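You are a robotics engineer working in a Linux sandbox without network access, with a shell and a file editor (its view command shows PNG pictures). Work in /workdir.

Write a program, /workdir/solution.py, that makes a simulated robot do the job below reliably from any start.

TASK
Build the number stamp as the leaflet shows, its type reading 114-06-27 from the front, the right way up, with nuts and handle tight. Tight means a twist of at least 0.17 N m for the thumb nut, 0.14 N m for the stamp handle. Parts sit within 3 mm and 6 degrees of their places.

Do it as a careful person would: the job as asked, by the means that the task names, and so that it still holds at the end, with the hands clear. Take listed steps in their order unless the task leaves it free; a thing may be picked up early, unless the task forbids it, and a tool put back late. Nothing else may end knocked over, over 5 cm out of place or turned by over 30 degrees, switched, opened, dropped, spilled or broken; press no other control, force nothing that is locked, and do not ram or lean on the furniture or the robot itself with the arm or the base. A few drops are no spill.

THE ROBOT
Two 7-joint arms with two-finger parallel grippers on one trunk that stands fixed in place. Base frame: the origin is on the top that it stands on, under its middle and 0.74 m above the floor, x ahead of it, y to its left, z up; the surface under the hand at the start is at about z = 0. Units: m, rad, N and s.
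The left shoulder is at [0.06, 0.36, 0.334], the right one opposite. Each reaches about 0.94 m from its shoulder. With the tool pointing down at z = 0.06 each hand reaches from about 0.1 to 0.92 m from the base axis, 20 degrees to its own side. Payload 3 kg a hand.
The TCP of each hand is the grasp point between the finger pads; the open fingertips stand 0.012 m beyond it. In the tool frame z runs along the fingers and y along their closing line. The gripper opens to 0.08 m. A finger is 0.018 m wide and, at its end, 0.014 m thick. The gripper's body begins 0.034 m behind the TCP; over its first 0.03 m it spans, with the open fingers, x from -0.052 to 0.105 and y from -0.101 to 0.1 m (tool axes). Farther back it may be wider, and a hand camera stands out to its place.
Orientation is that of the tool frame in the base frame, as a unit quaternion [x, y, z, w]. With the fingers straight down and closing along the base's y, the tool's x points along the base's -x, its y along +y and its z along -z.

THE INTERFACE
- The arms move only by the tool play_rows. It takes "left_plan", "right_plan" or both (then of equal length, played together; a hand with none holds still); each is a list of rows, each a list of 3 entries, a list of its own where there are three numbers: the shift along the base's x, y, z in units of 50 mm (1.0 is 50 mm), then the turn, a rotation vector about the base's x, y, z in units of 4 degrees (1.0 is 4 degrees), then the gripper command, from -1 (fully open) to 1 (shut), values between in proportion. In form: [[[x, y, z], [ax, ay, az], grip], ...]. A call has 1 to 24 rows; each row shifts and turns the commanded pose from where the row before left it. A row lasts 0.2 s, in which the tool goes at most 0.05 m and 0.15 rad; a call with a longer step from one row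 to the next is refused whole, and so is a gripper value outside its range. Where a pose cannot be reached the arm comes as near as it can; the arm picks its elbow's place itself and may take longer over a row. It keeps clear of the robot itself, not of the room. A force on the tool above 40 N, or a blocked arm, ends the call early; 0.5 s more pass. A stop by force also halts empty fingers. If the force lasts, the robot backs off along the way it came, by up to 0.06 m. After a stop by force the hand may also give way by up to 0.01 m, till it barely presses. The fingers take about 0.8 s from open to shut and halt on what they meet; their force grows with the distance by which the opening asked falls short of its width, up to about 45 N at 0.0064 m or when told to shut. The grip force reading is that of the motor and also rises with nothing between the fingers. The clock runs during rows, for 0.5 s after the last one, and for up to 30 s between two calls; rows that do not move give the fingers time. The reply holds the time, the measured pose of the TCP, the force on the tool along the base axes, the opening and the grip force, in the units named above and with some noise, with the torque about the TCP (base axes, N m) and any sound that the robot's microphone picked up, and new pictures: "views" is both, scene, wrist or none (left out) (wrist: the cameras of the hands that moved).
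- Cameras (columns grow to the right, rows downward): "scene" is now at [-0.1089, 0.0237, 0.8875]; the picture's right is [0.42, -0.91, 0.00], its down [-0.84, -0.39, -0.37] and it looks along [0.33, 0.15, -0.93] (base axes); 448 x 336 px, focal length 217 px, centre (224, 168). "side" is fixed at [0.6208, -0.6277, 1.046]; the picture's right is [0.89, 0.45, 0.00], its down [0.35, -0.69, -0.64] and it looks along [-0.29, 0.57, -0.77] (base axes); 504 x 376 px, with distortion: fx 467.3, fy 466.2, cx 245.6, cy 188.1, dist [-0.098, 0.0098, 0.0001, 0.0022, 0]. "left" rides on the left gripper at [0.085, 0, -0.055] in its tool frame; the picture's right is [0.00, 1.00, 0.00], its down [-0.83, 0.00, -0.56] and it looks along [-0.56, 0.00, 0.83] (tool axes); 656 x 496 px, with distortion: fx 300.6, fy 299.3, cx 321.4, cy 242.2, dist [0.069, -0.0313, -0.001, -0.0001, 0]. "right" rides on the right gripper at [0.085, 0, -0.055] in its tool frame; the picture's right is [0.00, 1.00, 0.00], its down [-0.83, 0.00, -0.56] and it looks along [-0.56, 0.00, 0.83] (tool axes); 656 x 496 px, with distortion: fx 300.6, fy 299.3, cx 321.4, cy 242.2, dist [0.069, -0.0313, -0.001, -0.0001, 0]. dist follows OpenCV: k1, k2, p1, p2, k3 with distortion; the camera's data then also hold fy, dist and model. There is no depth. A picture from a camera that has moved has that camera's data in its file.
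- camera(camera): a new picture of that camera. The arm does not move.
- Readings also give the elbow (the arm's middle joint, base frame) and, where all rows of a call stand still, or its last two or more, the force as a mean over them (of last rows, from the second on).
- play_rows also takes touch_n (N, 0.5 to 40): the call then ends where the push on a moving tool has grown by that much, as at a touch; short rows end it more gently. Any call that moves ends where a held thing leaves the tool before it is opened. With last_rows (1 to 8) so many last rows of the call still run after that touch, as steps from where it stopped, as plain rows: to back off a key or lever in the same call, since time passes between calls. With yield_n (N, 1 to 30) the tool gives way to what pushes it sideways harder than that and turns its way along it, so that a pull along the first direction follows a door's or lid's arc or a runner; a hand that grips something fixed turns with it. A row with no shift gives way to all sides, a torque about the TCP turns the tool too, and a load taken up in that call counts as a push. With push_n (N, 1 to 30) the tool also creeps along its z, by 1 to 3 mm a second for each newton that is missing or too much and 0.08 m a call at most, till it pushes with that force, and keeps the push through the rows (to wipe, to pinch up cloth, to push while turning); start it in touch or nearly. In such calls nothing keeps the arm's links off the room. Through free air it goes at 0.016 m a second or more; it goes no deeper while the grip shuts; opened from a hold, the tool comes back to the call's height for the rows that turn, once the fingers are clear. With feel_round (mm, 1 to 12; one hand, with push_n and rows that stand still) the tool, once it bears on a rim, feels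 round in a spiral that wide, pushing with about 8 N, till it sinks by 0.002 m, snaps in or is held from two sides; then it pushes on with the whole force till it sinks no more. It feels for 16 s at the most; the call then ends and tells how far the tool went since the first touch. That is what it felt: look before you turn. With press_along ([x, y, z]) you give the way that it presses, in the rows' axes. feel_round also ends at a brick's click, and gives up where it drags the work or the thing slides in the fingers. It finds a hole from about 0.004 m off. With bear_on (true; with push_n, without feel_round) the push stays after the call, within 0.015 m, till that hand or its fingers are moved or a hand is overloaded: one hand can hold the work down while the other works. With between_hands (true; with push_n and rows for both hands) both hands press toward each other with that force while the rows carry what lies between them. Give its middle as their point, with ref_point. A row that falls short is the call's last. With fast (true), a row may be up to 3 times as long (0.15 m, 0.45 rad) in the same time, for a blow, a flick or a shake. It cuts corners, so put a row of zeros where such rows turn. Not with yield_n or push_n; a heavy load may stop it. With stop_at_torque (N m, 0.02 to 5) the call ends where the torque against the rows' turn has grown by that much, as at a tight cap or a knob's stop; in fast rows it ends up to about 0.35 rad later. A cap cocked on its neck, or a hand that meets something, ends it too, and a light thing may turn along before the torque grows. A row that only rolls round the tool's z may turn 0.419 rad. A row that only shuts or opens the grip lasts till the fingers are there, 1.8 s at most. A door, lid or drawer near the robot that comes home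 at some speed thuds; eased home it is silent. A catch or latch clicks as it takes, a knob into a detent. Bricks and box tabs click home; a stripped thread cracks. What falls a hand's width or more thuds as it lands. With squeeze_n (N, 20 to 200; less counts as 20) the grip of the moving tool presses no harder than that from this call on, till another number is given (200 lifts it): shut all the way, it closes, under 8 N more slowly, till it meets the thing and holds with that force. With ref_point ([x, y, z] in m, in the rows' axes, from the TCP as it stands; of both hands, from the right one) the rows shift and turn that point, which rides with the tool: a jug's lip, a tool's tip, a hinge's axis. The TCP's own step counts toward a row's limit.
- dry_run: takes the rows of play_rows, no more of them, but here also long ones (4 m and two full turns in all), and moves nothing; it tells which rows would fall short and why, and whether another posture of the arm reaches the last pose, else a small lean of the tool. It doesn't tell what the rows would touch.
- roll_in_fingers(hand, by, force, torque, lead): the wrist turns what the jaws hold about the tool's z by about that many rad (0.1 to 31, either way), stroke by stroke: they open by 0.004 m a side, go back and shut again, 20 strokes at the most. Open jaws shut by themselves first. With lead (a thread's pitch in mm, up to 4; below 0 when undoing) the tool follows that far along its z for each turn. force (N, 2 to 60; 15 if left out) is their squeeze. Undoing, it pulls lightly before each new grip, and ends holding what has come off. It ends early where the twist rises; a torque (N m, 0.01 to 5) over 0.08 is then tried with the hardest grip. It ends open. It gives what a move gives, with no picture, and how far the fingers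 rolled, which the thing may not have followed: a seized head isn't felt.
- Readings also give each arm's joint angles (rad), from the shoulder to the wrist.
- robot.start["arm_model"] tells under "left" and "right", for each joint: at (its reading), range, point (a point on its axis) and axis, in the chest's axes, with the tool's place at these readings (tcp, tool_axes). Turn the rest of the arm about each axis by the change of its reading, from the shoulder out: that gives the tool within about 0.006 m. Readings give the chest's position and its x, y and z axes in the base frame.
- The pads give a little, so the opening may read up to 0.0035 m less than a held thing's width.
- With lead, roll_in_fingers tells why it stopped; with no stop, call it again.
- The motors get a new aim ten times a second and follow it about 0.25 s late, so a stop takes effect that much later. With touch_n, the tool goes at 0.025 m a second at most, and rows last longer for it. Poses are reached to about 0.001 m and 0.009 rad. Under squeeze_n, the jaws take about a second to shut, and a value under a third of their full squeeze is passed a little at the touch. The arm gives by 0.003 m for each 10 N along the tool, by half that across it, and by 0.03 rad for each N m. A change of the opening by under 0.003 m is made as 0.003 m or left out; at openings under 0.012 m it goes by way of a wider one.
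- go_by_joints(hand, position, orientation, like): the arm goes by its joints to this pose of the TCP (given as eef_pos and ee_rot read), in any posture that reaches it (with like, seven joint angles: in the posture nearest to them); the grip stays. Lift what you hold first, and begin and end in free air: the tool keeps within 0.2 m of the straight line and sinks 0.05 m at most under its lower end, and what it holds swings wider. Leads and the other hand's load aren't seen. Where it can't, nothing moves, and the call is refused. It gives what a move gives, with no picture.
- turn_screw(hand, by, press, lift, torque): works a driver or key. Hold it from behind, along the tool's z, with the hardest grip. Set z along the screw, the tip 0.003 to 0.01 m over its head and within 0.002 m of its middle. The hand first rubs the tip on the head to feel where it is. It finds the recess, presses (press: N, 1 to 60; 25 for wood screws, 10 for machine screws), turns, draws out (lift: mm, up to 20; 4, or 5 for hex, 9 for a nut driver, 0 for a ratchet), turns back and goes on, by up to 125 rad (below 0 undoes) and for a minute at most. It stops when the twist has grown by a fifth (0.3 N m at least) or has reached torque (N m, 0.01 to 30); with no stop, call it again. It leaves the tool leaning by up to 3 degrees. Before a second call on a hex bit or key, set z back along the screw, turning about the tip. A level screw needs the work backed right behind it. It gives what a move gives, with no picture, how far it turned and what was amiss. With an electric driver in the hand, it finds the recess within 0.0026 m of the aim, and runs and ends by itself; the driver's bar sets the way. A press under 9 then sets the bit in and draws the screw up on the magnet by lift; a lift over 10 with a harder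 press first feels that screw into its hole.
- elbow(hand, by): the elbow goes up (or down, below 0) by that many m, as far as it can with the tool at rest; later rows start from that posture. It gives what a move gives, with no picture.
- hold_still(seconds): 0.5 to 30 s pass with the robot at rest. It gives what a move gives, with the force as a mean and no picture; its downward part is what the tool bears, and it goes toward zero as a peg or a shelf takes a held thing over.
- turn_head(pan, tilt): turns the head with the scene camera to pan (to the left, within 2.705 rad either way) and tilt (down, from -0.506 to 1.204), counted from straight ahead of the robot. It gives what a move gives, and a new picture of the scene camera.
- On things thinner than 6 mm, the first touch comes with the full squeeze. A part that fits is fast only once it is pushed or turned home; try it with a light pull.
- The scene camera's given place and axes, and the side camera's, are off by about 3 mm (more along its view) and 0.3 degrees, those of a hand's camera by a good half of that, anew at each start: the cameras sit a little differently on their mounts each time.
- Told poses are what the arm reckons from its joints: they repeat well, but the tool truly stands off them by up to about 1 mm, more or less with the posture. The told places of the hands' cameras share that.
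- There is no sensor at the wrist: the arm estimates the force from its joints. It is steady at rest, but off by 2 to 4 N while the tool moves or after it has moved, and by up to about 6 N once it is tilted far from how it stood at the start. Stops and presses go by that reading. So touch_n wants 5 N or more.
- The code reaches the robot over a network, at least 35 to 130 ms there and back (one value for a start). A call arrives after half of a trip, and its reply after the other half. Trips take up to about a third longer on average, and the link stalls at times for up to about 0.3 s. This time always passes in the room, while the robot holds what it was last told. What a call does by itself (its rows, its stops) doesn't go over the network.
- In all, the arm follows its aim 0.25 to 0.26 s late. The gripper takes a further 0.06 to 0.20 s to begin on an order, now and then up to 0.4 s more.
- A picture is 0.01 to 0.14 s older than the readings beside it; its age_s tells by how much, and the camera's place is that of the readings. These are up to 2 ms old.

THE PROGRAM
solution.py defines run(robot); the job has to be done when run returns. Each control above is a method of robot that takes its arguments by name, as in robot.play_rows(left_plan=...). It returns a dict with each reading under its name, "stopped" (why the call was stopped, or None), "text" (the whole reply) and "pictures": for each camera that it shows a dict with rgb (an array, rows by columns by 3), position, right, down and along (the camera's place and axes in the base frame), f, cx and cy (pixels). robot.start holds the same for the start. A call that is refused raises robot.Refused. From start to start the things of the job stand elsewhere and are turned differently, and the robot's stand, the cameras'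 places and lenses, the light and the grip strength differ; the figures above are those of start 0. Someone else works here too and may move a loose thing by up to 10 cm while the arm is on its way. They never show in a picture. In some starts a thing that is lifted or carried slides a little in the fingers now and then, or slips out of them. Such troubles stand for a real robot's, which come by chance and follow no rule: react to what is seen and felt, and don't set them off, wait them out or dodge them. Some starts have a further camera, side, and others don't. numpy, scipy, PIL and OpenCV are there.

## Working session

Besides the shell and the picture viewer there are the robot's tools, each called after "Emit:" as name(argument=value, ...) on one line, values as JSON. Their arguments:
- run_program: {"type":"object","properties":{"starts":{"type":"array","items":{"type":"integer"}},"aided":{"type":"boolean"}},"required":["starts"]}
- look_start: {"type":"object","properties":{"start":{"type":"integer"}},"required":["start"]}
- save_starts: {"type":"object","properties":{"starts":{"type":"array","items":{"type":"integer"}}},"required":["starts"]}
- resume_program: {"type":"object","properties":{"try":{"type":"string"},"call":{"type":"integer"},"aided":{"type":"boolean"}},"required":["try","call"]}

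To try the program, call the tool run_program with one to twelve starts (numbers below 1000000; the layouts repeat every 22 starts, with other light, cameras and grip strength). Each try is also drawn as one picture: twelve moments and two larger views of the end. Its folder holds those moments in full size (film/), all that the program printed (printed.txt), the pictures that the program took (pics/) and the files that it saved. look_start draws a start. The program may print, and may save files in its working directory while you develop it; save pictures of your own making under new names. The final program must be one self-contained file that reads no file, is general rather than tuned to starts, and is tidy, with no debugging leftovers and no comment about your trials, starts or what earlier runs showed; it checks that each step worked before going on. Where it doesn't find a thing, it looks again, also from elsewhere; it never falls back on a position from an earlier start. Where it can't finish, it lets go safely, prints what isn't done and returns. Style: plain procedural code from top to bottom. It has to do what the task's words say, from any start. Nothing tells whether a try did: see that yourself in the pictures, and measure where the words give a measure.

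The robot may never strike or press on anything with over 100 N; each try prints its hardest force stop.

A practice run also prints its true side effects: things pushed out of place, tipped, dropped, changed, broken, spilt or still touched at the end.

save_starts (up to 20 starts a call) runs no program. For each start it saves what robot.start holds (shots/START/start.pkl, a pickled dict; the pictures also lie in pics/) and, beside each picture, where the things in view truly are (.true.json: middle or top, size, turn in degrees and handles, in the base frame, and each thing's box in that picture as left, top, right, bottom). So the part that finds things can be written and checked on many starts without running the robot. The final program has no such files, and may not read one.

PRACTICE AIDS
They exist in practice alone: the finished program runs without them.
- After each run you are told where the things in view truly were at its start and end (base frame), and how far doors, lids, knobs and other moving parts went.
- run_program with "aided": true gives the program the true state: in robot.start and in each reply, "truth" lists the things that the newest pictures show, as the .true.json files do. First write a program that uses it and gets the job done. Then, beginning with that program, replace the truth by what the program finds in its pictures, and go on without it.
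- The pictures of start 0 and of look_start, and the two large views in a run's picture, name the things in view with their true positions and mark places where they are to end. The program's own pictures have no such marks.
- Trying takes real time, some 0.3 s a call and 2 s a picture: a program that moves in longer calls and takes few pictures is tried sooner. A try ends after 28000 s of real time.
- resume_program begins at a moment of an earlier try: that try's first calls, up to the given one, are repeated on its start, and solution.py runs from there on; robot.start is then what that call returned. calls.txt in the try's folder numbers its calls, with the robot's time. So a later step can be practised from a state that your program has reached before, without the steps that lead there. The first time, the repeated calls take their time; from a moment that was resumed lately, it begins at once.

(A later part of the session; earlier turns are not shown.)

```bash
cd /workdir/dev; cat p5_find.py p5b_hunt.py
```

```text
# ---------------------------------------------------------------- finding things

BENCH = (-110.0, 720.0, -820.0, 820.0)
LOOKS = {  # height of the face that shows; its colour and spread; its patch; the plain patch round it; the play
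    "leaflet": (8, (0.45, 0.25, 0.14), (0.3, 0.08, 0.08), (-205, 205, -94, -70), (-225, 225, -120, -70), (12, 12, 0, 0, 0, 0.05)),
    "jig": (14, (-0.4, 0.25, 0.26), (0.4, 0.1, 0.1), (-128, 128, -33, 33), (-140, 140, -45, 45), (7, 7, 0, 0, 0, 0.05)),
    "rack": (16, (0.0, 0.48, -0.07), (0.5, 0.13, 0.15), (-88, 88, -78, 78), (-102, 102, -92, 92), (8, 8, 0, 0, 0, 0.07)),
    "frame": (12, (0.05, 0.44, -0.6), (0.9, 0.25, 0.3), (-113, 113, -15, 15), (-124, 124, -26, 26), (8, 7, 0, 0, 0, 0.05)),
    "rest": (8, (0.2, 0.4, -0.03), (0.4, 0.13, 0.13), (-66, 66, -23, 23), (-78, 78, -33, 33), (8, 6, 0, 0, 0, 0.07)),
    "handle": (30, (-0.2, 1.05, 0.16), (0.7, 0.35, 0.2), (-10, 10, -10, 10), (-22, 22, -22, 22), (8, 8, 0, 0, 0, 0)),
    "cover": (8, (0.14, 0.07, 0.14), (0.25, 0.07, 0.05), (-112, 112, -13, 13), (-124, 124, -27, 27), (12, 7, 0, 0, 0, 0.06)),
    "nut": (15, (0.4, 0.24, 0.2), (0.45, 0.08, 0.08), (-9, 9, -9, 9), (-17, 17, -17, 17), (5, 5, 0, 0, 0, 0)),
    "type": (41, (0.55, 0.28, 0.14), (0.35, 0.1, 0.09), (-5, 5, -8, 8), (-11, 11, -14, 14), (3, 3, 0, 0, 0, 0.2)),
}
LIES_ON = {"cover": ("jig", "rest", "nut", "frame", "rack"), "rest": ("cover",), "jig": ("frame", "cover"), "frame": ("jig",),
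           "type": ("jig", "frame", "rack")}
POCKETS = [place(x, y, 5) for y in (-56, 0, 56) for x in (-69, -23, 23, 69)]
STROKES = {  # the middle lines of the signs on the labels
    "-": [(-3.2, 0), (3.2, 0)],
    "0": [(0, 6.7), (2.3, 5.5), (3, 1.4), (2.3, -2.7), (0, -3.8), (-2.3, -2.7), (-3, 1.4), (-2.3, 5.5), (0, 6.7)],
    "1": [(-3, 4.5), (0.3, 6.7), (0.3, -3.7), (-3.2, -3.7), (3.4, -3.7)],
    "2": [(-3, 4.5), (-1.6, 6.4), (1.2, 6.5), (2.9, 4.8), (2.4, 2.5), (-2.2, -1.7), (-3.2, -3.7), (3.3, -3.7)],
    "3": [(-3, 4.8), (-1.5, 6.5), (1.3, 6.5), (2.8, 4.8), (2, 2.5), (-0.5, 1.6), (2.4, 0.6), (3.1, -1.7), (1.5, -3.7),
          (-1.5, -3.7), (-3.2, -1.9)],
    "4": [(2, -3.9), (2, 6.6), (1.2, 6.6), (-3.7, -1.3), (3.8, -1.3)],
    "5": [(2.8, 6.5), (-2.4, 6.5), (-2.7, 1.9), (0.5, 2.7), (2.8, 1.3), (3.1, -1.4), (1.3, -3.7), (-1.5, -3.7), (-3.1, -2.2)],
    "6": [(2.8, 5.2), (1, 6.7), (-1.6, 6), (-3, 2.5), (-2.7, -2), (0, -3.8), (2.6, -2.6), (3, 0.3), (1, 2.5), (-2.8, 1)],
    "7": [(-3.3, 6.5), (3.2, 6.5), (0.3, 1.5), (-1, -3.8)],
    "8": [(0, 1.7), (2.3, 2.8), (2.7, 5.2), (0, 6.8), (-2.7, 5.2), (-2.3, 2.8), (2.6, 0.4), (3, -2.2), (0, -3.9), (-3, -2.2),
          (-2.6, 0.4), (0, 1.7)],
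    "9": [(-2.8, -2.4), (-1, -3.9), (1.6, -3.2), (3, 0.3), (2.7, 4.8), (0, 6.6), (-2.6, 5.4), (-3, 2.5), (-1, 0.3), (2.8, 1.8)],
}


def tints(view):
    """Each pixel's brightness, redness and blueness, counted from the green of the bench."""
    if "tints" not in view:
        image = view["image"]
        red, green, blue = np.moveaxis(image, 2, 0)
        bench = image[(green > 1.12 * red) & (green > 1.1 * blue) & (view["free"] > 0)]
        bench = np.median(bench, axis=0) if len(bench) > 2000 else np.array([92, 120, 94])
        red, green, blue = np.moveaxis(np.log((image + 8) / (bench + 8)), 2, 0)
        view["tints"] = np.stack([(red + green + blue) / 3, red - green, blue - green], 2).astype(np.float32)
    return view["tints"]


def likeness(views, points, name):
    """How much each point has a part's colour, as a mean over the views that see it."""
    colour, spread = LOOKS[kind(name)][1:3]
    total, count = np.zeros(points.shape[:-1]), np.zeros(points.shape[:-1])
    for view in views:
        pixels = project(view, points)
        seen = is_free(view, pixels)
        total += seen * np.exp(-0.5 * (((sample(tints(view), pixels) - colour) / spread) ** 2).sum(-1))
        count += seen
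    return total / np.maximum(count, 1)


def open_ground(name, corner, cell, size):
    """A map of the cells that belong neither to the robot nor to a thing that the part can't lie on."""
    ground = np.ones(size, np.uint8)
    for ball in [MAST[0], *foot_balls("left"), *foot_balls("right")]:
        cv2.circle(ground, np.int32((ball[:2] - corner)[::-1] / cell), int((ball[3] + 10) / cell), 0, -1)
    for other, P in state["places"].items():
        if other != name and kind(other) not in LIES_ON.get(kind(name), ()):
            solids = boxes((-230, 230, -96, 300, 0, 1)) if other == "leaflet" else shape(other)["solids"]
            for outline_points in corners(P @ solids):
                cv2.fillConvexPoly(ground, cv2.convexHull(np.int32(np.rint((outline_points[:, 1::-1] - corner[::-1]) / cell))), 0)
    return cv2.erode(ground, np.ones((3, 3), np.uint8))


def patches(name, views, region, count, height=None):
    """The level poses within a region at which a part's colour fills its outline best, with their scores."""
    z, _, _, inner, outer, _ = LOOKS[kind(name)]
    cell = 3.0 if inner[1] > 50 else 1.5
    x, y = np.meshgrid(np.arange(*region[:2], cell), np.arange(*region[2:], cell), indexing="ij")
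    alike = likeness(views, np.stack([x, y, 0 * x + (height or z)], 2), name).astype(np.float32)
    alike *= open_ground(name, np.array(region[::2]), cell, x.shape)
    half = int(np.hypot(outer[0], outer[2]) / cell) + 1
    u, v = np.mgrid[-half:half + 1, -half:half + 1] * cell
    yaws = {"nut": [0], "handle": [0], "type": np.radians(np.arange(-180, 0, 15))}.get(kind(name), np.radians(np.arange(-180, 0, 4)))
    scores = []
    for yaw in yaws:
        a, b = u * np.cos(yaw) + v * np.sin(yaw), v * np.cos(yaw) - u * np.sin(yaw)
        within, about = ((a >= x0) & (a <= x1) & (b >= y0) & (b <= y1) for x0, x1, y0, y1 in (inner, outer))
        if name == "rest":
            within &= (np.abs(a) > 54) | (np.abs(b) < 5)
        kernel = within / within.sum() - (about & ~within) / (about & ~within).sum()
        scores.append(cv2.filter2D(alike, -1, kernel, borderType=cv2.BORDER_CONSTANT))
    best, turn = np.max(scores, axis=0), np.argmax(scores, axis=0)
    found = []
    while len(found) < count and best.max() > 0.1:
        i = np.unravel_index(best.argmax(), best.shape)
        found.append((float(best[i]), place(x[i], y[i], 0, yaws[turn[i]])))
        best[np.hypot(x - x[i], y - y[i]) < max(15, inner[1] / 4)] = -1
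    return found


def bench_region(views):
    """The limits in x and y of the green top that the robot stands on."""
    xs, ys = np.arange(*BENCH[:2], 10), np.arange(*BENCH[2:], 10)
    x, y = np.meshgrid(xs, ys, indexing="ij")
    green = np.zeros(x.shape, bool)
    for view in views:
        pixels = project(view, np.stack([x, y, 0 * x], 2))
        green |= is_free(view, pixels) & (np.abs(sample(tints(view), pixels)[..., 1:]).max(2) < 0.1)
    rows, columns = xs[green.mean(1) > 0.2], ys[green.mean(0) > 0.3]
    return (rows[0], rows[-1], columns[0], columns[-1]) if len(rows) and len(columns) else BENCH


def region_about(point, reach):
    x0, x1, y0, y1 = state["bench"]
    x, y = np.clip(point[:2], (x0, y0), (x1, y1))
    return max(x - reach, x0), min(x + reach, x1), max(y - reach, y0), min(y + reach, y1)


def settle(name, views, T):
    """Fits a part from a rough level pose, trying the ways in which it may lie."""
    wide = np.array(LOOKS[kind(name)][5])
    if name == "cover":
        T, _ = fit(name, views, raised(T, 4), wide, (3, 3, 6, 0, 0.05, 0.02))
        tries = [(place(*T[:2, 3], z, yaw_of(T)) @ spin(0, roll)) for z, roll in
                 ((0, 0), (12, 0), (7, 0.3), (7, -0.3), (10, 0.6), (10, -0.6))]
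        fits = [fit(name, views, P, (6, 4, 0, 0, 0.06, 0.015), (3, 3, 3, 0.1, 0.03, 0.02)) for P in tries]
        T, met = max(fits, key=lambda found: found[1] - 0.08 * abs(found[0][2, 1]))
        level = place(*T[:2, 3], 12 * (T[2, 3] > 7), yaw_of(T))
        flat, flat_met = fit(name, views, level, (3, 2, 0, 0, 0, 0.01), (2, 2, 0, 0, 0, 0.01))
        return (flat, flat_met) if flat_met > met - 0.12 else (T, met)
    if name == "frame":
        tab = likeness(views, carry(T, [[(x, s * y, 5) for x in (-5, 0, 5) for y in (20, 23, 26)] for s in (1, -1)]), "handle")
        T = T @ spin(2, np.pi * (tab[0].sum() > tab[1].sum()))
    return fit(name, views, T, wide, wide / 2)


def find(name, views, region):
    """The best fitting pose of a part within a region, or None."""
    spots = patches(name, views, region, {"nut": 12, "handle": 4, "rest": 6}.get(kind(name), 3))
    fits = [(*settle(name, views, T), score) for score, T in spots]
    T, met, score = max(fits, key=lambda found: found[1] + found[2], default=(None, 0, 0))
    trace("find", name, [(f[0][:3, 3].round(), round(f[1], 2), round(f[2], 2)) for f in fits])
    return T if met > 0.45 else None


def sign_picture(sign, blur):
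    """How a sign shows on its label, at four pixels to the mm."""
    picture = np.ones((69, 45), np.float32)
    cv2.polylines(picture, [np.int32(np.rint(np.array(STROKES[sign]) * [4, -4] + [22, 34]))], False, 0.2, 8)
    if sign != "-":
        picture[58:65, 2:43] = 0.35
    return cv2.GaussianBlur(picture, (0, 0), blur)[2:-2, 2:-2]


def read_label(views, T, play=1.25):
    """The sign on the type at a pose, how well it matches, and the pose in which it stands the right way up."""
    x, y = np.meshgrid(np.arange(-5 - play, 5.1 + play, 0.25), np.arange(8 + play, -8.1 - play, -0.25))
    points = carry(T, np.stack([x, y, 0 * x + 36], 2))
    scores = {(sign, turn): [] for sign in STROKES for turn in (0, 2)}
    seen = [(cv2.contourArea(np.float32(pixels[[0, 0, -1, -1], [0, -1, -1, 0]])), view, pixels)
            for view in views for pixels in [project(view, points)] if is_free(view, pixels).all()]
    for area, view, pixels in sorted(seen, key=lambda sight: -sight[0])[:3]:
        label = sample(view["image"], pixels, cv2.INTER_CUBIC)[..., 1]
        for (sign, turn), matches in scores.items():
            picture = sign_picture(sign, 1 + 60 / np.sqrt(area + 20))
            matches.append(cv2.matchTemplate(np.rot90(label, turn).copy(), picture, cv2.TM_CCOEFF_NORMED).max())
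    sign, turn = max(scores, key=lambda key: sum(scores[key]))
    return sign, np.mean(scores[sign, turn] or [0]), T @ spin(2, (sign != "-") * turn * np.pi / 2)


# ---------------------------------------------------------------- finding a part that may lie in any way

COLOURS = {  # tints, their spread, the weight of a patch that has them and of one that lacks them
    "beech": ((0.1, 0.44, -0.13), (0.8, 0.1, 0.12), 1, 0.6), "oak": ((0.0, 0.5, -0.07), (0.7, 0.11, 0.13), 1, 0.6),
    "red": ((-0.4, 1.1, 0.14), (0.9, 0.33, 0.2), 3, 1), "yellow": ((0, 0.47, -0.7), (1, 0.22, 0.3), 1, 0.2),
    "grey": ((0.35, 0.26, 0.16), (0.5, 0.08, 0.08), 1.5, 0.25), "slate": ((-0.4, 0.22, 0.24), (0.35, 0.1, 0.1), 1, 0.2),
    "clear": ((0.14, 0.07, 0.14), (0.25, 0.07, 0.05), 1, 0.1),
}
SIDES = np.array([spin(0, k * np.pi / 2) for k in range(4)] + [spin(1, np.pi / 2), spin(1, -np.pi / 2)])
BEARINGS = np.array([spin(2, 2.4 * k) @ spin(1, np.arccos(1 - (k + 0.5) / 150)) for k in range(300)])
FACE_POINTS, EDGE_POINTS = 56, 32
ROUNDS = (  # the pictures' blur, the poses kept, the poses tried near each of those, and how far from it
    (2.5, 400, 20, 4), (2.5, 200, 20, 3), (2, 120, 30, 2), (1.5, 80, 30, 1.5), (1, 60, 30, 1), (1, 50, 30, 0.6), (1, 50, 1, 0))


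def extent(name):
    """A part's middle and its half sizes."""
    points = corners(shape(name)["solids"]).reshape(-1, 3)
    return (points.max(0) + points.min(0)) / 2, np.ptp(points, axis=0) / 2


@functools.cache
def aspects(name):
    """What a part shows toward each bearing: points on its faces, on its edges and just along those; colours; area."""
    middle, half = extent(name)
    hues = np.concatenate([[k] * len(solids) for k, solids in enumerate(shape(name)["paint"].values())])
    scatter = np.random.default_rng(0).uniform(-1, 1, (2500, 3)) * [1, 1, 0] * norm(half)
    found = []
    for bearing in BEARINGS:
        eye, aims = middle + 250 * bearing[:3, 2], middle + carry(bearing, scatter)
        shares = entries(eye[None], aims, shape(name)["screens"])
        hits = np.flatnonzero(shares.min(0) < np.inf)
        picked = np.resize(hits, FACE_POINTS)
        faces = eye + shares.min(0)[picked, None] * (aims[picked] - eye)
        edges = edges_facing(name, eye)
        edges = edges[np.linspace(0, len(edges) - 1, EDGE_POINTS).astype(int)]
        points = np.vstack([faces, edges[:, :3], edges[:, :3] + edges[:, 3:]]) - middle
        found.append((points, hues[shares.argmin(0)[picked]], len(hits)))
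    points, hues, areas = map(np.array, zip(*found))
    return points, hues, areas / areas.mean()


def aspect(name, poses, ways):
    """What a part shows, with its middle at each of these poses, toward a direction in the base's axes."""
    points, hues, areas = aspects(kind(name))
    k = ((ways[..., None, :] @ poses[:, :3, :3])[:, 0] @ BEARINGS[:, :3, 2].T).argmax(1)
    return points[k] @ np.swapaxes(poses[:, :3, :3], 1, 2) + poses[:, None, :3, 3], hues[k], areas[k]


def alike(view, colour):
    tint, spread = COLOURS[colour][:2]
    return np.exp(-0.5 * (((tints(view) - tint) / spread) ** 2).sum(-1))


def shadow(view, solids):
    """A mask of the pixels in which these boxes show, with a margin."""
    mask = np.zeros(view["free"].shape, np.uint8)
    for points in corners(solids):
        pixels = project(view, np.linspace(points, points[:, None], 5).reshape(-1, 3))
        if pixels.max() > -9000:
            cv2.fillConvexPoly(mask, cv2.convexHull(np.int32(np.rint(pixels[pixels.max(1) > -9000]))), 1)
    return cv2.dilate(mask, np.ones((7, 7), np.uint8))


def evidence(name, view):
    """Pictures of what speaks for each of a part's colours beyond the things known, and of how the edges run."""
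    known = np.zeros(view["free"].shape)
    for other, P in state["places"].items():
        if other == "leaflet" or kind(other) == "type":
            known = np.maximum(known, shadow(view, P @ shape(other)["solids"]))
            continue
        for colour, solids in shape(other)["paint"].items():
            known = np.maximum(known, shadow(view, P @ solids) * alike(view, colour) ** 0.25)
    maps = []
    for colour in shape(name)["paint"]:
        match, (gain, loss) = alike(view, colour), COLOURS[colour][2:]
        maps.append(gain * match * (1 - known) - loss * (1 - match) ** 3)
    dx, dy = (cv2.Sobel(2 * np.sqrt(view["image"] + 10), -1, *order) for order in ((1, 0), (0, 1)))
    run = ((dy - 1j * dx) ** 2).sum(2)
    run /= np.abs(run) + 12
    return np.float32(np.stack([*maps, run.real, run.imag], 2) * view["free"][..., None])


def height_map(region):
    """Gives the function that tells how high the known things reach at points within a region."""
    corner = np.array(region[2::-2]) - 150
    top = np.zeros((int(region[1] - region[0]) + 300, int(region[3] - region[2]) + 300), np.uint8)
    solids = np.concatenate([boxes()] + [P @ shape(other)["solids"] for other, P in state["places"].items()])
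    for points in sorted(corners(solids), key=lambda points: points[:, 2].max()):
        cv2.fillConvexPoly(top, cv2.convexHull(np.int32(np.rint(points[:, 1::-1] - corner))), min(points[:, 2].max(), 250))
    return lambda points: sample(top, points[..., 1::-1] - corner, cv2.INTER_NEAREST)


def agreement(name, views, maps, poses, top):
    """How well each pose of a part's middle agrees with the views' colours and edges, and rests on something."""
    under = aspect(name, poses, np.array([0.0, 0, -1]))[0][:, :-EDGE_POINTS]
    total = -0.08 * (np.clip(-under[..., 2].min(1) - 0.5, 0, 20) + np.clip((under[..., 2] - top(under)).min(1) - 1.5, 0, 5))
    for view, picture in zip(views, maps):
        points, hues, areas = aspect(name, poses, view["eye"][:3, 3] - poses[:, :3, 3])
        pixels, onward = np.split(project(view, points), [-EDGE_POINTS], 1)
        bare = (points[..., 2] + 2.5 > top(points))[:, :-EDGE_POINTS, None]
        faces, edges = np.split(sample(picture, pixels, cv2.INTER_NEAREST) * bare, [FACE_POINTS], 1)
        run = ((onward - pixels[:, FACE_POINTS:]) @ [1, 1j]) ** 2
        along = (edges[..., -2] * run.real + edges[..., -1] * run.imag) / (np.abs(run) + 0.05)
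        total += (np.take_along_axis(faces, hues[..., None], 2).mean((1, 2)) * areas ** 0.5 + 2 * along.mean(1)) / len(views)
    return total


def proposals(name, views, maps, top, region, chance, count=16000):
    """Poses of a part's middle, turned by chance, that put one of its colours where the views show it."""
    spots = np.stack(np.mgrid[region[0]:region[1]:3, region[2]:region[3]:3, 3:40:7], 3)
    spots = spots.reshape(len(spots), -1, 3).astype(float)
    spots[..., 2] += top(spots)
    votes, seen = 0, 1
    for view, picture in zip(views, maps):
        pixels = project(view, spots)
        votes, seen = votes + np.sqrt(np.maximum(sample(picture, pixels)[..., :-2], 0)), seen + is_free(view, pixels)
    odds = (votes / seen[..., None]).ravel() ** 6 + 1e-12
    spot, hue = np.divmod(chance.choice(len(odds), count, p=odds / odds.sum()), votes.shape[-1])
    poses = spin(2, chance.uniform(0, 2 * np.pi, count)) @ SIDES[chance.integers(0, 4 if name in LONG else 6, count)]
    poses[::3] = poses[::3] @ nudge(chance.normal(0, 0.5, (len(poses[::3]), 6)))
    points, hues, _ = aspect(name, poses, np.array([0.0, 0, 1]))
    anchors = points[np.arange(count), ((hues == hue[:, None]) + chance.uniform(0, 1, hues.shape)).argmax(1)]
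    poses[:, :3, 3] += spots.reshape(-1, 3)[spot] - anchors
    return poses


def hunt(name, views, region):
    """The poses within a region, in any attitude, that agree best with the views: the best first, with their scores."""
    chance, (middle, half), top = np.random.default_rng(0), extent(name), height_map(region)
    sharp = [evidence(name, view) for view in views]
    poses = proposals(name, views, [cv2.GaussianBlur(picture, (0, 0), 2) for picture in sharp], top, region, chance)[:, None]
    for blur, keep, brood, spread in ROUNDS:
        weights = np.float32([1] * len(shape(name)["paint"]) + [blur ** 0.7] * 2)
        maps = [cv2.GaussianBlur(picture, (0, 0), blur) * weights for picture in sharp]
        scores = agreement(name, views, maps, poses.reshape(-1, 4, 4), top).reshape(len(poses), -1)
        order = np.argsort(-scores.max(1))[:5 * keep]
        poses, scores = poses[order, scores[order].argmax(1)], scores[order].max(1)
        crowd = np.tril(norm(poses[:, None, :3, 3] - poses[:, :3, 3], axis=2) < 15, -1).sum(1)
        poses, scores = poses[crowd < keep / 3][:keep], scores[crowd < keep / 3][:keep]
        steps = chance.normal(0, spread, (len(poses), brood, 6)) * np.linspace(0, 1, brood)[:, None] ** 0.5
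        poses = poses[:, None] @ nudge(steps * np.r_[np.maximum(half / 30, 1), 1.5 / np.sqrt(half @ half - half ** 2)])
    found = []
    for score, P in zip(scores, poses[:, 0]):
        if all(norm(P[:3, 3] - carry(T, middle)) > 1.6 * half.max() for _, T in found):
            found.append((float(score), P @ place(*-middle)))
    return found


def polish(name, views, T):
    """Refines a pose in all directions. A part that is nearly level, or nearly on the bench, is taken to be so."""
    middle, half = extent(name)
    play = np.r_[2, 2, 2, 2 / np.sqrt(half @ half - half ** 2)]
    T, _ = fit(name, views, T, (0,) * 6, play, T @ place(*middle))
    if norm(T[2, :2] * half[:2]) < 2.2 and lean_of(T) < 0.2:
        T = place(*carry(T, middle), yaw_of(T)) @ place(*-middle)
    gap = lowest(T @ shape(name)["screens"])
    return fit(name, views, raised(T, -gap * (gap < 3)), (0,) * 6, (2, 2, 0, 0, 0, play[3:].min()), place(*carry(T, middle)))
```

```bash
cd /workdir/dev; cat p6_plan.py p7_do.py
```

```text
# ---------------------------------------------------------------- choosing grasps

TILTS = np.radians([0, 10, -10, 20, -20, 30, -30, 40, -40, 50, 60])
ACROSS, LENGTHWISE, ROUND = (0, 180), (90, 270), range(0, 360, 20)
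ALONG = (0, 25, -25, 50, -50, 75, -75, 100, -100)
HOLDS = {  # the turns of the jaws in degrees, the width between them, places along the part, the fingertips' height, cost
    "frame": [(ACROSS, 32, ALONG[:3], 2, 0), (ACROSS, 32, ALONG[:3], 7.5, 0.1)],
    "end": [(ACROSS, 32, (STUD, -STUD), 7.5, 0), (LENGTHWISE, 14.6, (STUD, -STUD), 17, 0.3)],
    "type": [(ACROSS, 20, [0], 18, 0), (ACROSS, 20, [0], 25, 0.8), (LENGTHWISE, 14, [0], 18, 1.5), (LENGTHWISE, 14, [0], 25, 2.3)],
    "cover": [(ACROSS, 30, ALONG, -5, 0), (ACROSS, 30, ALONG, 0.5, 0.2), (range(0, 360, 30), 6, [0], 8.8, 4)],
    "nut": [(ROUND, 23, [0], 2.5, 0)],
    "handle": [(ROUND, 30, [0], 16, 0)],
}
TIPPING = {  # holds, as height and widths across y and x; the leans in degrees at which a part may be let go, best first
    "type": ([(29, 20, 14), (18, 20, 14), (9, 20, 14)], (0, 90)),
    "nut": ([(9.5, 23, 23)], (0, 12, 24, 90, 104)),
    "handle": ([(28, 30, 30), (5, 18, 18)], (0, 8, 75, 90, 105)),
}


def is_fallen(name, T):
    return kind(name) in TIPPING and lean_of(T) > 0.2


def jaw_turns(name, T):
    """The turns about a fallen part's axis at which the jaws can be set on it."""
    if kind(name) == "type":
        return np.radians([0, 90, 180, 270])
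    return np.arctan2(T[2, 1], T[2, 0]) + np.radians(range(0, 360, 180 if lean_of(T) < 2.8 else 45))


def clears_bench(tools, width):
    return (lowest(tools[:, None] @ BODY) > 3) & (lowest(tools[:, None] @ finger_boxes(width, 6)) > 0.2)


def grasps(name, T):
    """The ways to hold a part that has a pose, cheapest first: cost, the tool's pose in the part's axes, width."""
    found = []
    if is_fallen(name, T):
        for (z, *widths), (k, turn), back in itertools.product(TIPPING[kind(name)][0], enumerate(jaw_turns(name, T)), range(0, 11, 2)):
            holds = place(z=z, yaw=turn) @ spin(1, np.radians(range(0, 360, 4))) @ DOWN @ place(z=-back)
            for G in holds[((T @ holds)[:, 2, 2] < -0.6) & clears_bench(T @ holds, widths[k % 2])]:
                found.append((0.15 * back + 0.5 * lean_of(T @ G @ DOWN) + 3 * (T @ G)[2, 1] ** 2, G, widths[k % 2]))
    else:
        for yaws, width, places, floor, cost in HOLDS[kind(name)]:
            for yaw, x, tilt in itertools.product(yaws, places, TILTS):
                G = place(x, 0, floor + FINGERTIP * np.cos(tilt) + 9 * abs(np.sin(tilt)), np.radians(yaw)) @ spin(1, tilt) @ DOWN
                found.append((cost + (x / 55) ** 2 + 2 * abs(tilt) + 2 * tilt ** 2, G, width))
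    return sorted(found, key=lambda grasp: grasp[0])


def as_gripped(name, T):
    """The pose to which grasps refer: a cover that lies canted is taken with level jaws at its lower edge."""
    if name != "cover":
        return T
    roll = np.arcsin(T[2, 1])
    return raised(T @ spin(0, -roll), -min(15 * abs(np.sin(roll)), T[2, 3]))


def hover_above(tool, carried, solids):
    """The pose straight above a tool pose at which the hand and what it carries are free to travel."""
    lifts = np.arange(30.0, 130, 10)
    moving = np.array([raised(tool, lift) for lift in lifts])[:, None] @ carried
    clear = (lowest(moving) >= LOOSE_TOP + 12) & (box_gap(moving, solids) >= 16)
    return raised(tool, lifts[clear.argmax()] if clear.any() else 70)


def access(name, hand, T, G, width, drops=(0,), onward=()):
    """How a hand can come down to hold a part at a pose: least cost, postures above it, jaws' opening, drop."""
    solids = obstacles(name)
    near = solids[np.array([point_gap(T[:3, 3], [solid]) for solid in solids]) < 260]
    for drop, (spare, margin) in itertools.product(drops, ((16, 3), (10, 1.5), (6, 1))):
        tool = raised(T, drop) @ G
        path = np.array([raised(tool, lift) for lift in (0, 15, 30)])[:, None]
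        fingers, body = path @ finger_boxes(width, spare, margin), path @ BODY
        if (box_gap(fingers, near).min() > 0.2 and lowest(tool @ finger_boxes(width, spare)) > 0.2 and lowest(body).min() > 3
                and box_gap(body, np.concatenate([near, raised(T, drop) @ shape(name)["solids"]])).min() > 3
                and box_gap(path[:2] @ finger_boxes(width + spare), raised(T, drop) @ shape(name)["screens"]).min() > 0.2
                and box_gap(G @ finger_boxes(width + 2, spare), shape(name)["screens"]) > 0):
            carried = np.concatenate([BODY, finger_boxes(width + spare), inv(G) @ shape(name)["solids"]])
            Q, costs = postures_along(hand, [hover_above(tool, carried, near), tool, *onward], solids)
            costs = costs + (16 - spare) / 15 + drop / 10
            return {"cost": costs.min(initial=np.inf), "Q": Q, "costs": costs, "jaws": width + spare, "drop": drop}
    return {"cost": np.inf}


def is_barred(barred, hand, tool):
    """Whether this hand has failed at about this pose before."""
    return any(norm(shift) < 20 and norm(turn) < 0.4 for h, T in barred if h == hand for shift, turn in [difference(T, tool)])


def rolled(tool):
    """The poses that a wrist has to pass for a useful stroke."""
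    return [tool @ spin(2, angle) for angle in (0.6, 0, -0.6)]


def plan_move(name, T, goals, barred=(), limit=12.0, drops=(0,), plumb=False):
    """The cheapest way for one hand to take a part from a pose to one of the goals, or None."""
    best, known, goals = None, {}, np.array(goals)
    for (cost, G, width), hand in itertools.product(grasps(name, T), OTHER):
        if cost + 0.6 > limit:
            break
        tool = as_gripped(name, T) @ G
        fitting = goals[clears_bench(raised(goals @ G, max(drops)), width) & (np.abs((goals @ G)[:, 2, 1]) < 0.05)]
        if not len(fitting) or plumb and G[2, 2] > -0.999 or is_barred(barred, hand, tool):
            continue
        taking = access(name, hand, as_gripped(name, T), G, width)
        for goal in fitting if cost + taking["cost"] + 0.3 < limit else []:
            key = hand, width, (np.round(goal @ G, 1) + 0).tobytes()
            if key not in known:
                known[key] = access(name, hand, goal, G, width, drops, rolled(goal @ G) * plumb)
                known[key]["cost"] += np.inf if is_barred(barred, hand, goal @ G) else 0
            putting = known[key]
            if cost + taking["cost"] + putting["cost"] < limit:
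                totals = cost + taking["costs"][:, None] + putting["costs"] + detour(putting["Q"], taking["Q"][:, None])
                if totals.min() < limit:
                    limit = totals.min() - 0.1
                    best = {"hand": hand, "G": G, "width": width, "start": T, "goal": goal, "take": taking, "put": putting,
                            "q": taking["Q"][totals.min(1).argmin()], "cost": limit}
    return best


def free_spots(name):
    """Bare places on the bench where a part can be set down, the handiest first."""
    spots = [place(x, y, 0, -np.pi / 2) for x in range(200, 461, 20) for y in range(-400, 401, 20)]
    room = box_gap(np.array(spots)[:, None] @ shape(name)["solids"], obstacles(name), 60.0)
    handy = np.array([np.hypot(T[0, 3] - 370, T[1, 3] / 2) for T in spots]) - 5 * room
    found = []
    for k in np.argsort(handy):
        if room[k] > 22 and all(norm(spots[k][:2, 3] - T[:2, 3]) > 70 for T in found):
            found.append(spots[k])
    return found[:8]


def laid(name, spot, attitude):
    """The pose in which a part touches the bench at a spot when it has this attitude."""
    T = attitude.copy()
    T[:3, 3] = spot[:3, 3] - T[:3, :3] @ (extent(name)[0] * [0, 0, 1])
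    return raised(T, -lowest(T @ shape(name)["screens"]))


def plan_relay(name, T, goals, barred, plumb):
    """A way to stand a part on the bench, at a place from which it can go on to one of the goals, or None."""
    for spot in free_spots(name):
        turned_spots = [spot @ spin(2, yaw) for yaw in np.radians(range(0, 360, 30 if kind(name) == "type" else 180))]
        turned_spots = [P for P in turned_spots if plan_move(name, P, goals, limit=5, plumb=plumb)]
        plan = turned_spots and plan_move(name, T, turned_spots, barred)
        if plan:
            return plan
    return None


def plan_tipping(name, T, barred):
    """A way to turn a fallen part about the line between the jaws till it stands on the bench, or else lies there, or None."""
    for lean, spot in itertools.product(np.radians(TIPPING[kind(name)][1]), free_spots(name)[:5]):
        if lean < 1 or norm(spot[:2, 3] - T[:2, 3]) > 50:
            attitudes = [spin(2, yaw) @ spin(1, lean) @ spin(2, -turn) for yaw in np.radians(range(0, 360, 30)) for turn in jaw_turns(name, T)]
            plan = plan_move(name, T, [laid(name, spot, attitude) for attitude in attitudes], barred, 8, (0, 3))
            if plan:
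                return plan
    return None


def trail(T, end, heading, length):
    """The poses, 20 mm apart, of the frame as it trails behind an end that is pulled in a straight line."""
    start = carry(T, [end, 0, 0])
    angle = yaw_of(spin(2, -heading) @ T @ spin(2, np.pi * (end < 0)))
    return np.array([place(*start, heading) @ place(gone, yaw=2 * np.arctan(np.tan(angle / 2) * np.exp(-gone / 150)))
                     @ place(-abs(end)) @ spin(2, np.pi * (end < 0)) for gone in range(0, length + 1, 20)])


def plan_drag(T, goals, barred):
    """A way to pull the frame, which is too heavy to lift by an end, to where its middle can be gripped, or None."""
    solids, posts = obstacles("frame"), np.vstack([MAST[:1], foot_balls("left"), foot_balls("right")])
    best = {"cost": np.inf}
    for length, end, heading in itertools.product((80, 140, 200, 260), (STUD, -STUD), np.radians(range(0, 360, 20))):
        path = trail(T, end, heading, length)
        swept = path[1:, None] @ shape("frame")["solids"]
        if (length / 200 > best["cost"] or box_gap(swept, solids).min() < 6 or path[:, 0, 3].min() < min(T[0, 3], 60) - 10
                or (point_gap(posts[:, :3] * [1, 1, 0], swept[:, 0]) < posts[:, 3] + 6).any()):
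            continue
        onward = plan_move("frame", path[-1], goals, limit=min(4, best["cost"] - length / 200))
        for (cost, G, width), hand in itertools.product(grasps("end", T) if onward else [], OTHER):
            cost += length / 200 + onward["cost"] - 3
            if G[0, 3] == end and cost < best["cost"] and not is_barred(barred, hand, T @ G):
                way = access("frame", hand, T, G, width, onward=path[2::2] @ G)
                moving = (path @ G)[:, None] @ np.concatenate([BODY, finger_boxes(width, 16)])
                if cost + way["cost"] < best["cost"] and box_gap(moving, solids).min() > 3:
                    best = {"hand": hand, "G": G, "width": width, "take": way, "put": way, "path": path, "goal": path[-1],
                            "q": way["Q"][way["costs"].argmin()], "cost": cost + way["cost"]}
    return best if "path" in best else None


# ---------------------------------------------------------------- looking round

SURVEY = {"left": [(230, 480, 400), (380, 300, 430), (380, 60, 430), (200, 150, 400)],
          "right": [(230, -480, 400), (380, -300, 430), (200, -170, 400)]}
CONVINCING = {"type": 0.7, "nut": 1.1, "handle": 2.0, "frame": 1.0, "cover": 0.8}  # scores that only the part itself gets
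THINGS = ("leaflet", "jig", "rack", "frame", "rest", "cover", "handle", "nut 1", "nut 2")


def looking_at(x, y, distance, yaw=0.0, slant=0.0):
    """The tool's pose that points its camera at a place on the bench."""
    return place(x, y, 0, yaw) @ spin(1, -slant) @ place(z=distance) @ spin(1, 0.598) @ DOWN @ place(-85, 0, 55)


def clear_the_way():
    for hand in OTHER:
        T = tool_pose(hand)
        glide(hand, raised(T, max(0, 345 - T[2, 3])))
        glide(hand, place(min(0, 480 - T[0, 3])) @ tool_pose(hand))
    for hand in sorted(OTHER, key=lambda h: tool_pose(h)[1, 3] * MIRROR[h]):
        park(hand)


def calibrate(hand):
    views = []
    for width in (16, 46, 80):
        set_jaws(hand, width)
        views.append(look(hand))
    state["mount"][hand], met = camera_mount(views)
    state["calibrated"].add(hand)
    trace("mount", hand, state["mount"][hand][:3, 3], met)


def view_from(hand, T):
    """A list with the view from a pose of the tool, empty if the hand can't get there."""
    if not go_to(hand, T):
        return []
    if hand not in state["calibrated"]:
        calibrate(hand)
    if opening(hand) < 75:
        set_jaws(hand, 80)
    return [look(hand)]


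def wide_views():
    hands = sorted(SURVEY, key=lambda hand: bool(state["parked"][hand]))
    return [view for hand in hands for point in SURVEY[hand] for view in view_from(hand, looking_at(*point))]


def close_views(point, count=3):
    """Views down on a place from near by and from different sides, with whichever hand gets there."""
    x, y = np.clip(point[:2], (130, -640), (480, 640))
    hands = sorted(OTHER, key=lambda h: y * MIRROR[h] + 150 * bool(state["parked"][h]))
    views = []
    for (distance, slant), hand, yaw in itertools.product(((225, 0.42), (300, 0.7), (340, 0.25)), hands, (0, 120, -120, 60, -60, 180)):
        if len(views) < count:
            views += view_from(hand, looking_at(x, y, distance, np.radians(yaw), slant))
    return views


def middle_of(name, T):
    return carry(T, extent(name)[0])


def note(name, T):
    """Keeps a thing's pose; the fronts of the jig and the rack are the sides that face the robot."""
    state["places"][name] = T @ spin(2, np.pi * (name in ("jig", "rack") and T[1, 0] > 0))
    state["missing"].pop(name, None)


def lose(name):
    state["missing"][name] = state["places"].pop(name)


def read_rack(views):
    """Notes the type that stand in the rack's pockets, with their signs."""
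    for k, pocket in enumerate(POCKETS):
        name = f"type {k}"
        if name not in state["out of rack"]:
            T, _ = fit(name, views, state["places"]["rack"] @ pocket, (3, 3, 0, 0, 0, 0), (2, 2, 0, 0, 0, 0.03))
            sign, match, T = read_label(views, T)
            trace("type", k, sign, round(match, 2))
            if match > 0.55:
                note(name, T)
                state["signs"][name] = sign
            elif name in state["places"]:
                lose(name)


def survey():
    """Finds the things on the bench. What doesn't show at first is looked for from elsewhere."""
    views = wide_views()
    state["bench"] = bench_region(views)
    for name in THINGS:
        T = find(name, views, state["bench"])
        if T is not None:
            note(name, T)
    for name in ("jig", "rack", "frame", "cover", "handle", "nut 1", "nut 2"):
        if name not in state["places"] and not locate(name):
            return name
    read_rack(close_views(state["places"]["rack"][:3, 3], 2) or views)
    return None


def search_places(name):
    """Sets of views, each with the region that it covers: round where a part was last, then everywhere."""
    if name in state["missing"]:
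        last = middle_of(name, state["missing"][name])
        yield close_views(last), region_about(last, 170)
    yield wide_views(), state["bench"]
    for point in itertools.product((400, 230), (0, 280, -280, 540, -540)):
        yield close_views(point, 2), region_about(point, 190)


def inspect(name, T):
    """Looks closely where a part seems to be. Gives how sure it is to be there, 1 being just enough, and its pose."""
    point = middle_of(name, T)
    views = close_views(point, 4)
    if not views:
        return 0.0, T
    score, T = hunt(name, views, region_about(point, extent(name)[1].max() + 15))[0]
    T, met = polish(name, views, T)
    misses = sum(norm(middle_of(name, T) - miss) < 15 for miss in state["misses"])
    trace("inspect", name, [v["n"] for v in views], score, float(met), middle_of(name, T), np.degrees(lean_of(T)), misses, "TRUE", true_near(name, T))
    return score / CONVINCING[kind(name)] * min(met / 0.6, 1) * 0.8 ** misses, T


def locate(name):
    """Looks for a thing till it is found. Tells whether it was."""
    best, best_pose = 0.0, None
    for stage, (views, region) in enumerate(search_places(name)):
        if name in ("jig", "rack") or kind(name) == "type" and name not in state["out of rack"]:
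            holder = "jig" if name == "jig" else "rack"
            T = find(holder, views, region)
            if T is not None:
                note(holder, T)
                read_rack(views * (holder == "rack"))
            if name in state["places"]:
                return True
        found = hunt(name, views, region)[:3] if views and kind(name) in CONVINCING else []
        trace("hunt", name, stage, [v["n"] for v in views], [(round(score, 2), middle_of(name, T).round()) for score, T in found])
        for score, T in found:
            if best < 1.3 and score > 0.5 * CONVINCING[kind(name)]:
                best, best_pose = max((best, best_pose), inspect(name, T), key=lambda found: found[0])
        if best > (1.3, 1.0, 0.85)[min(stage, 2)]:
            note(name, best_pose)
            return True
    return False
```

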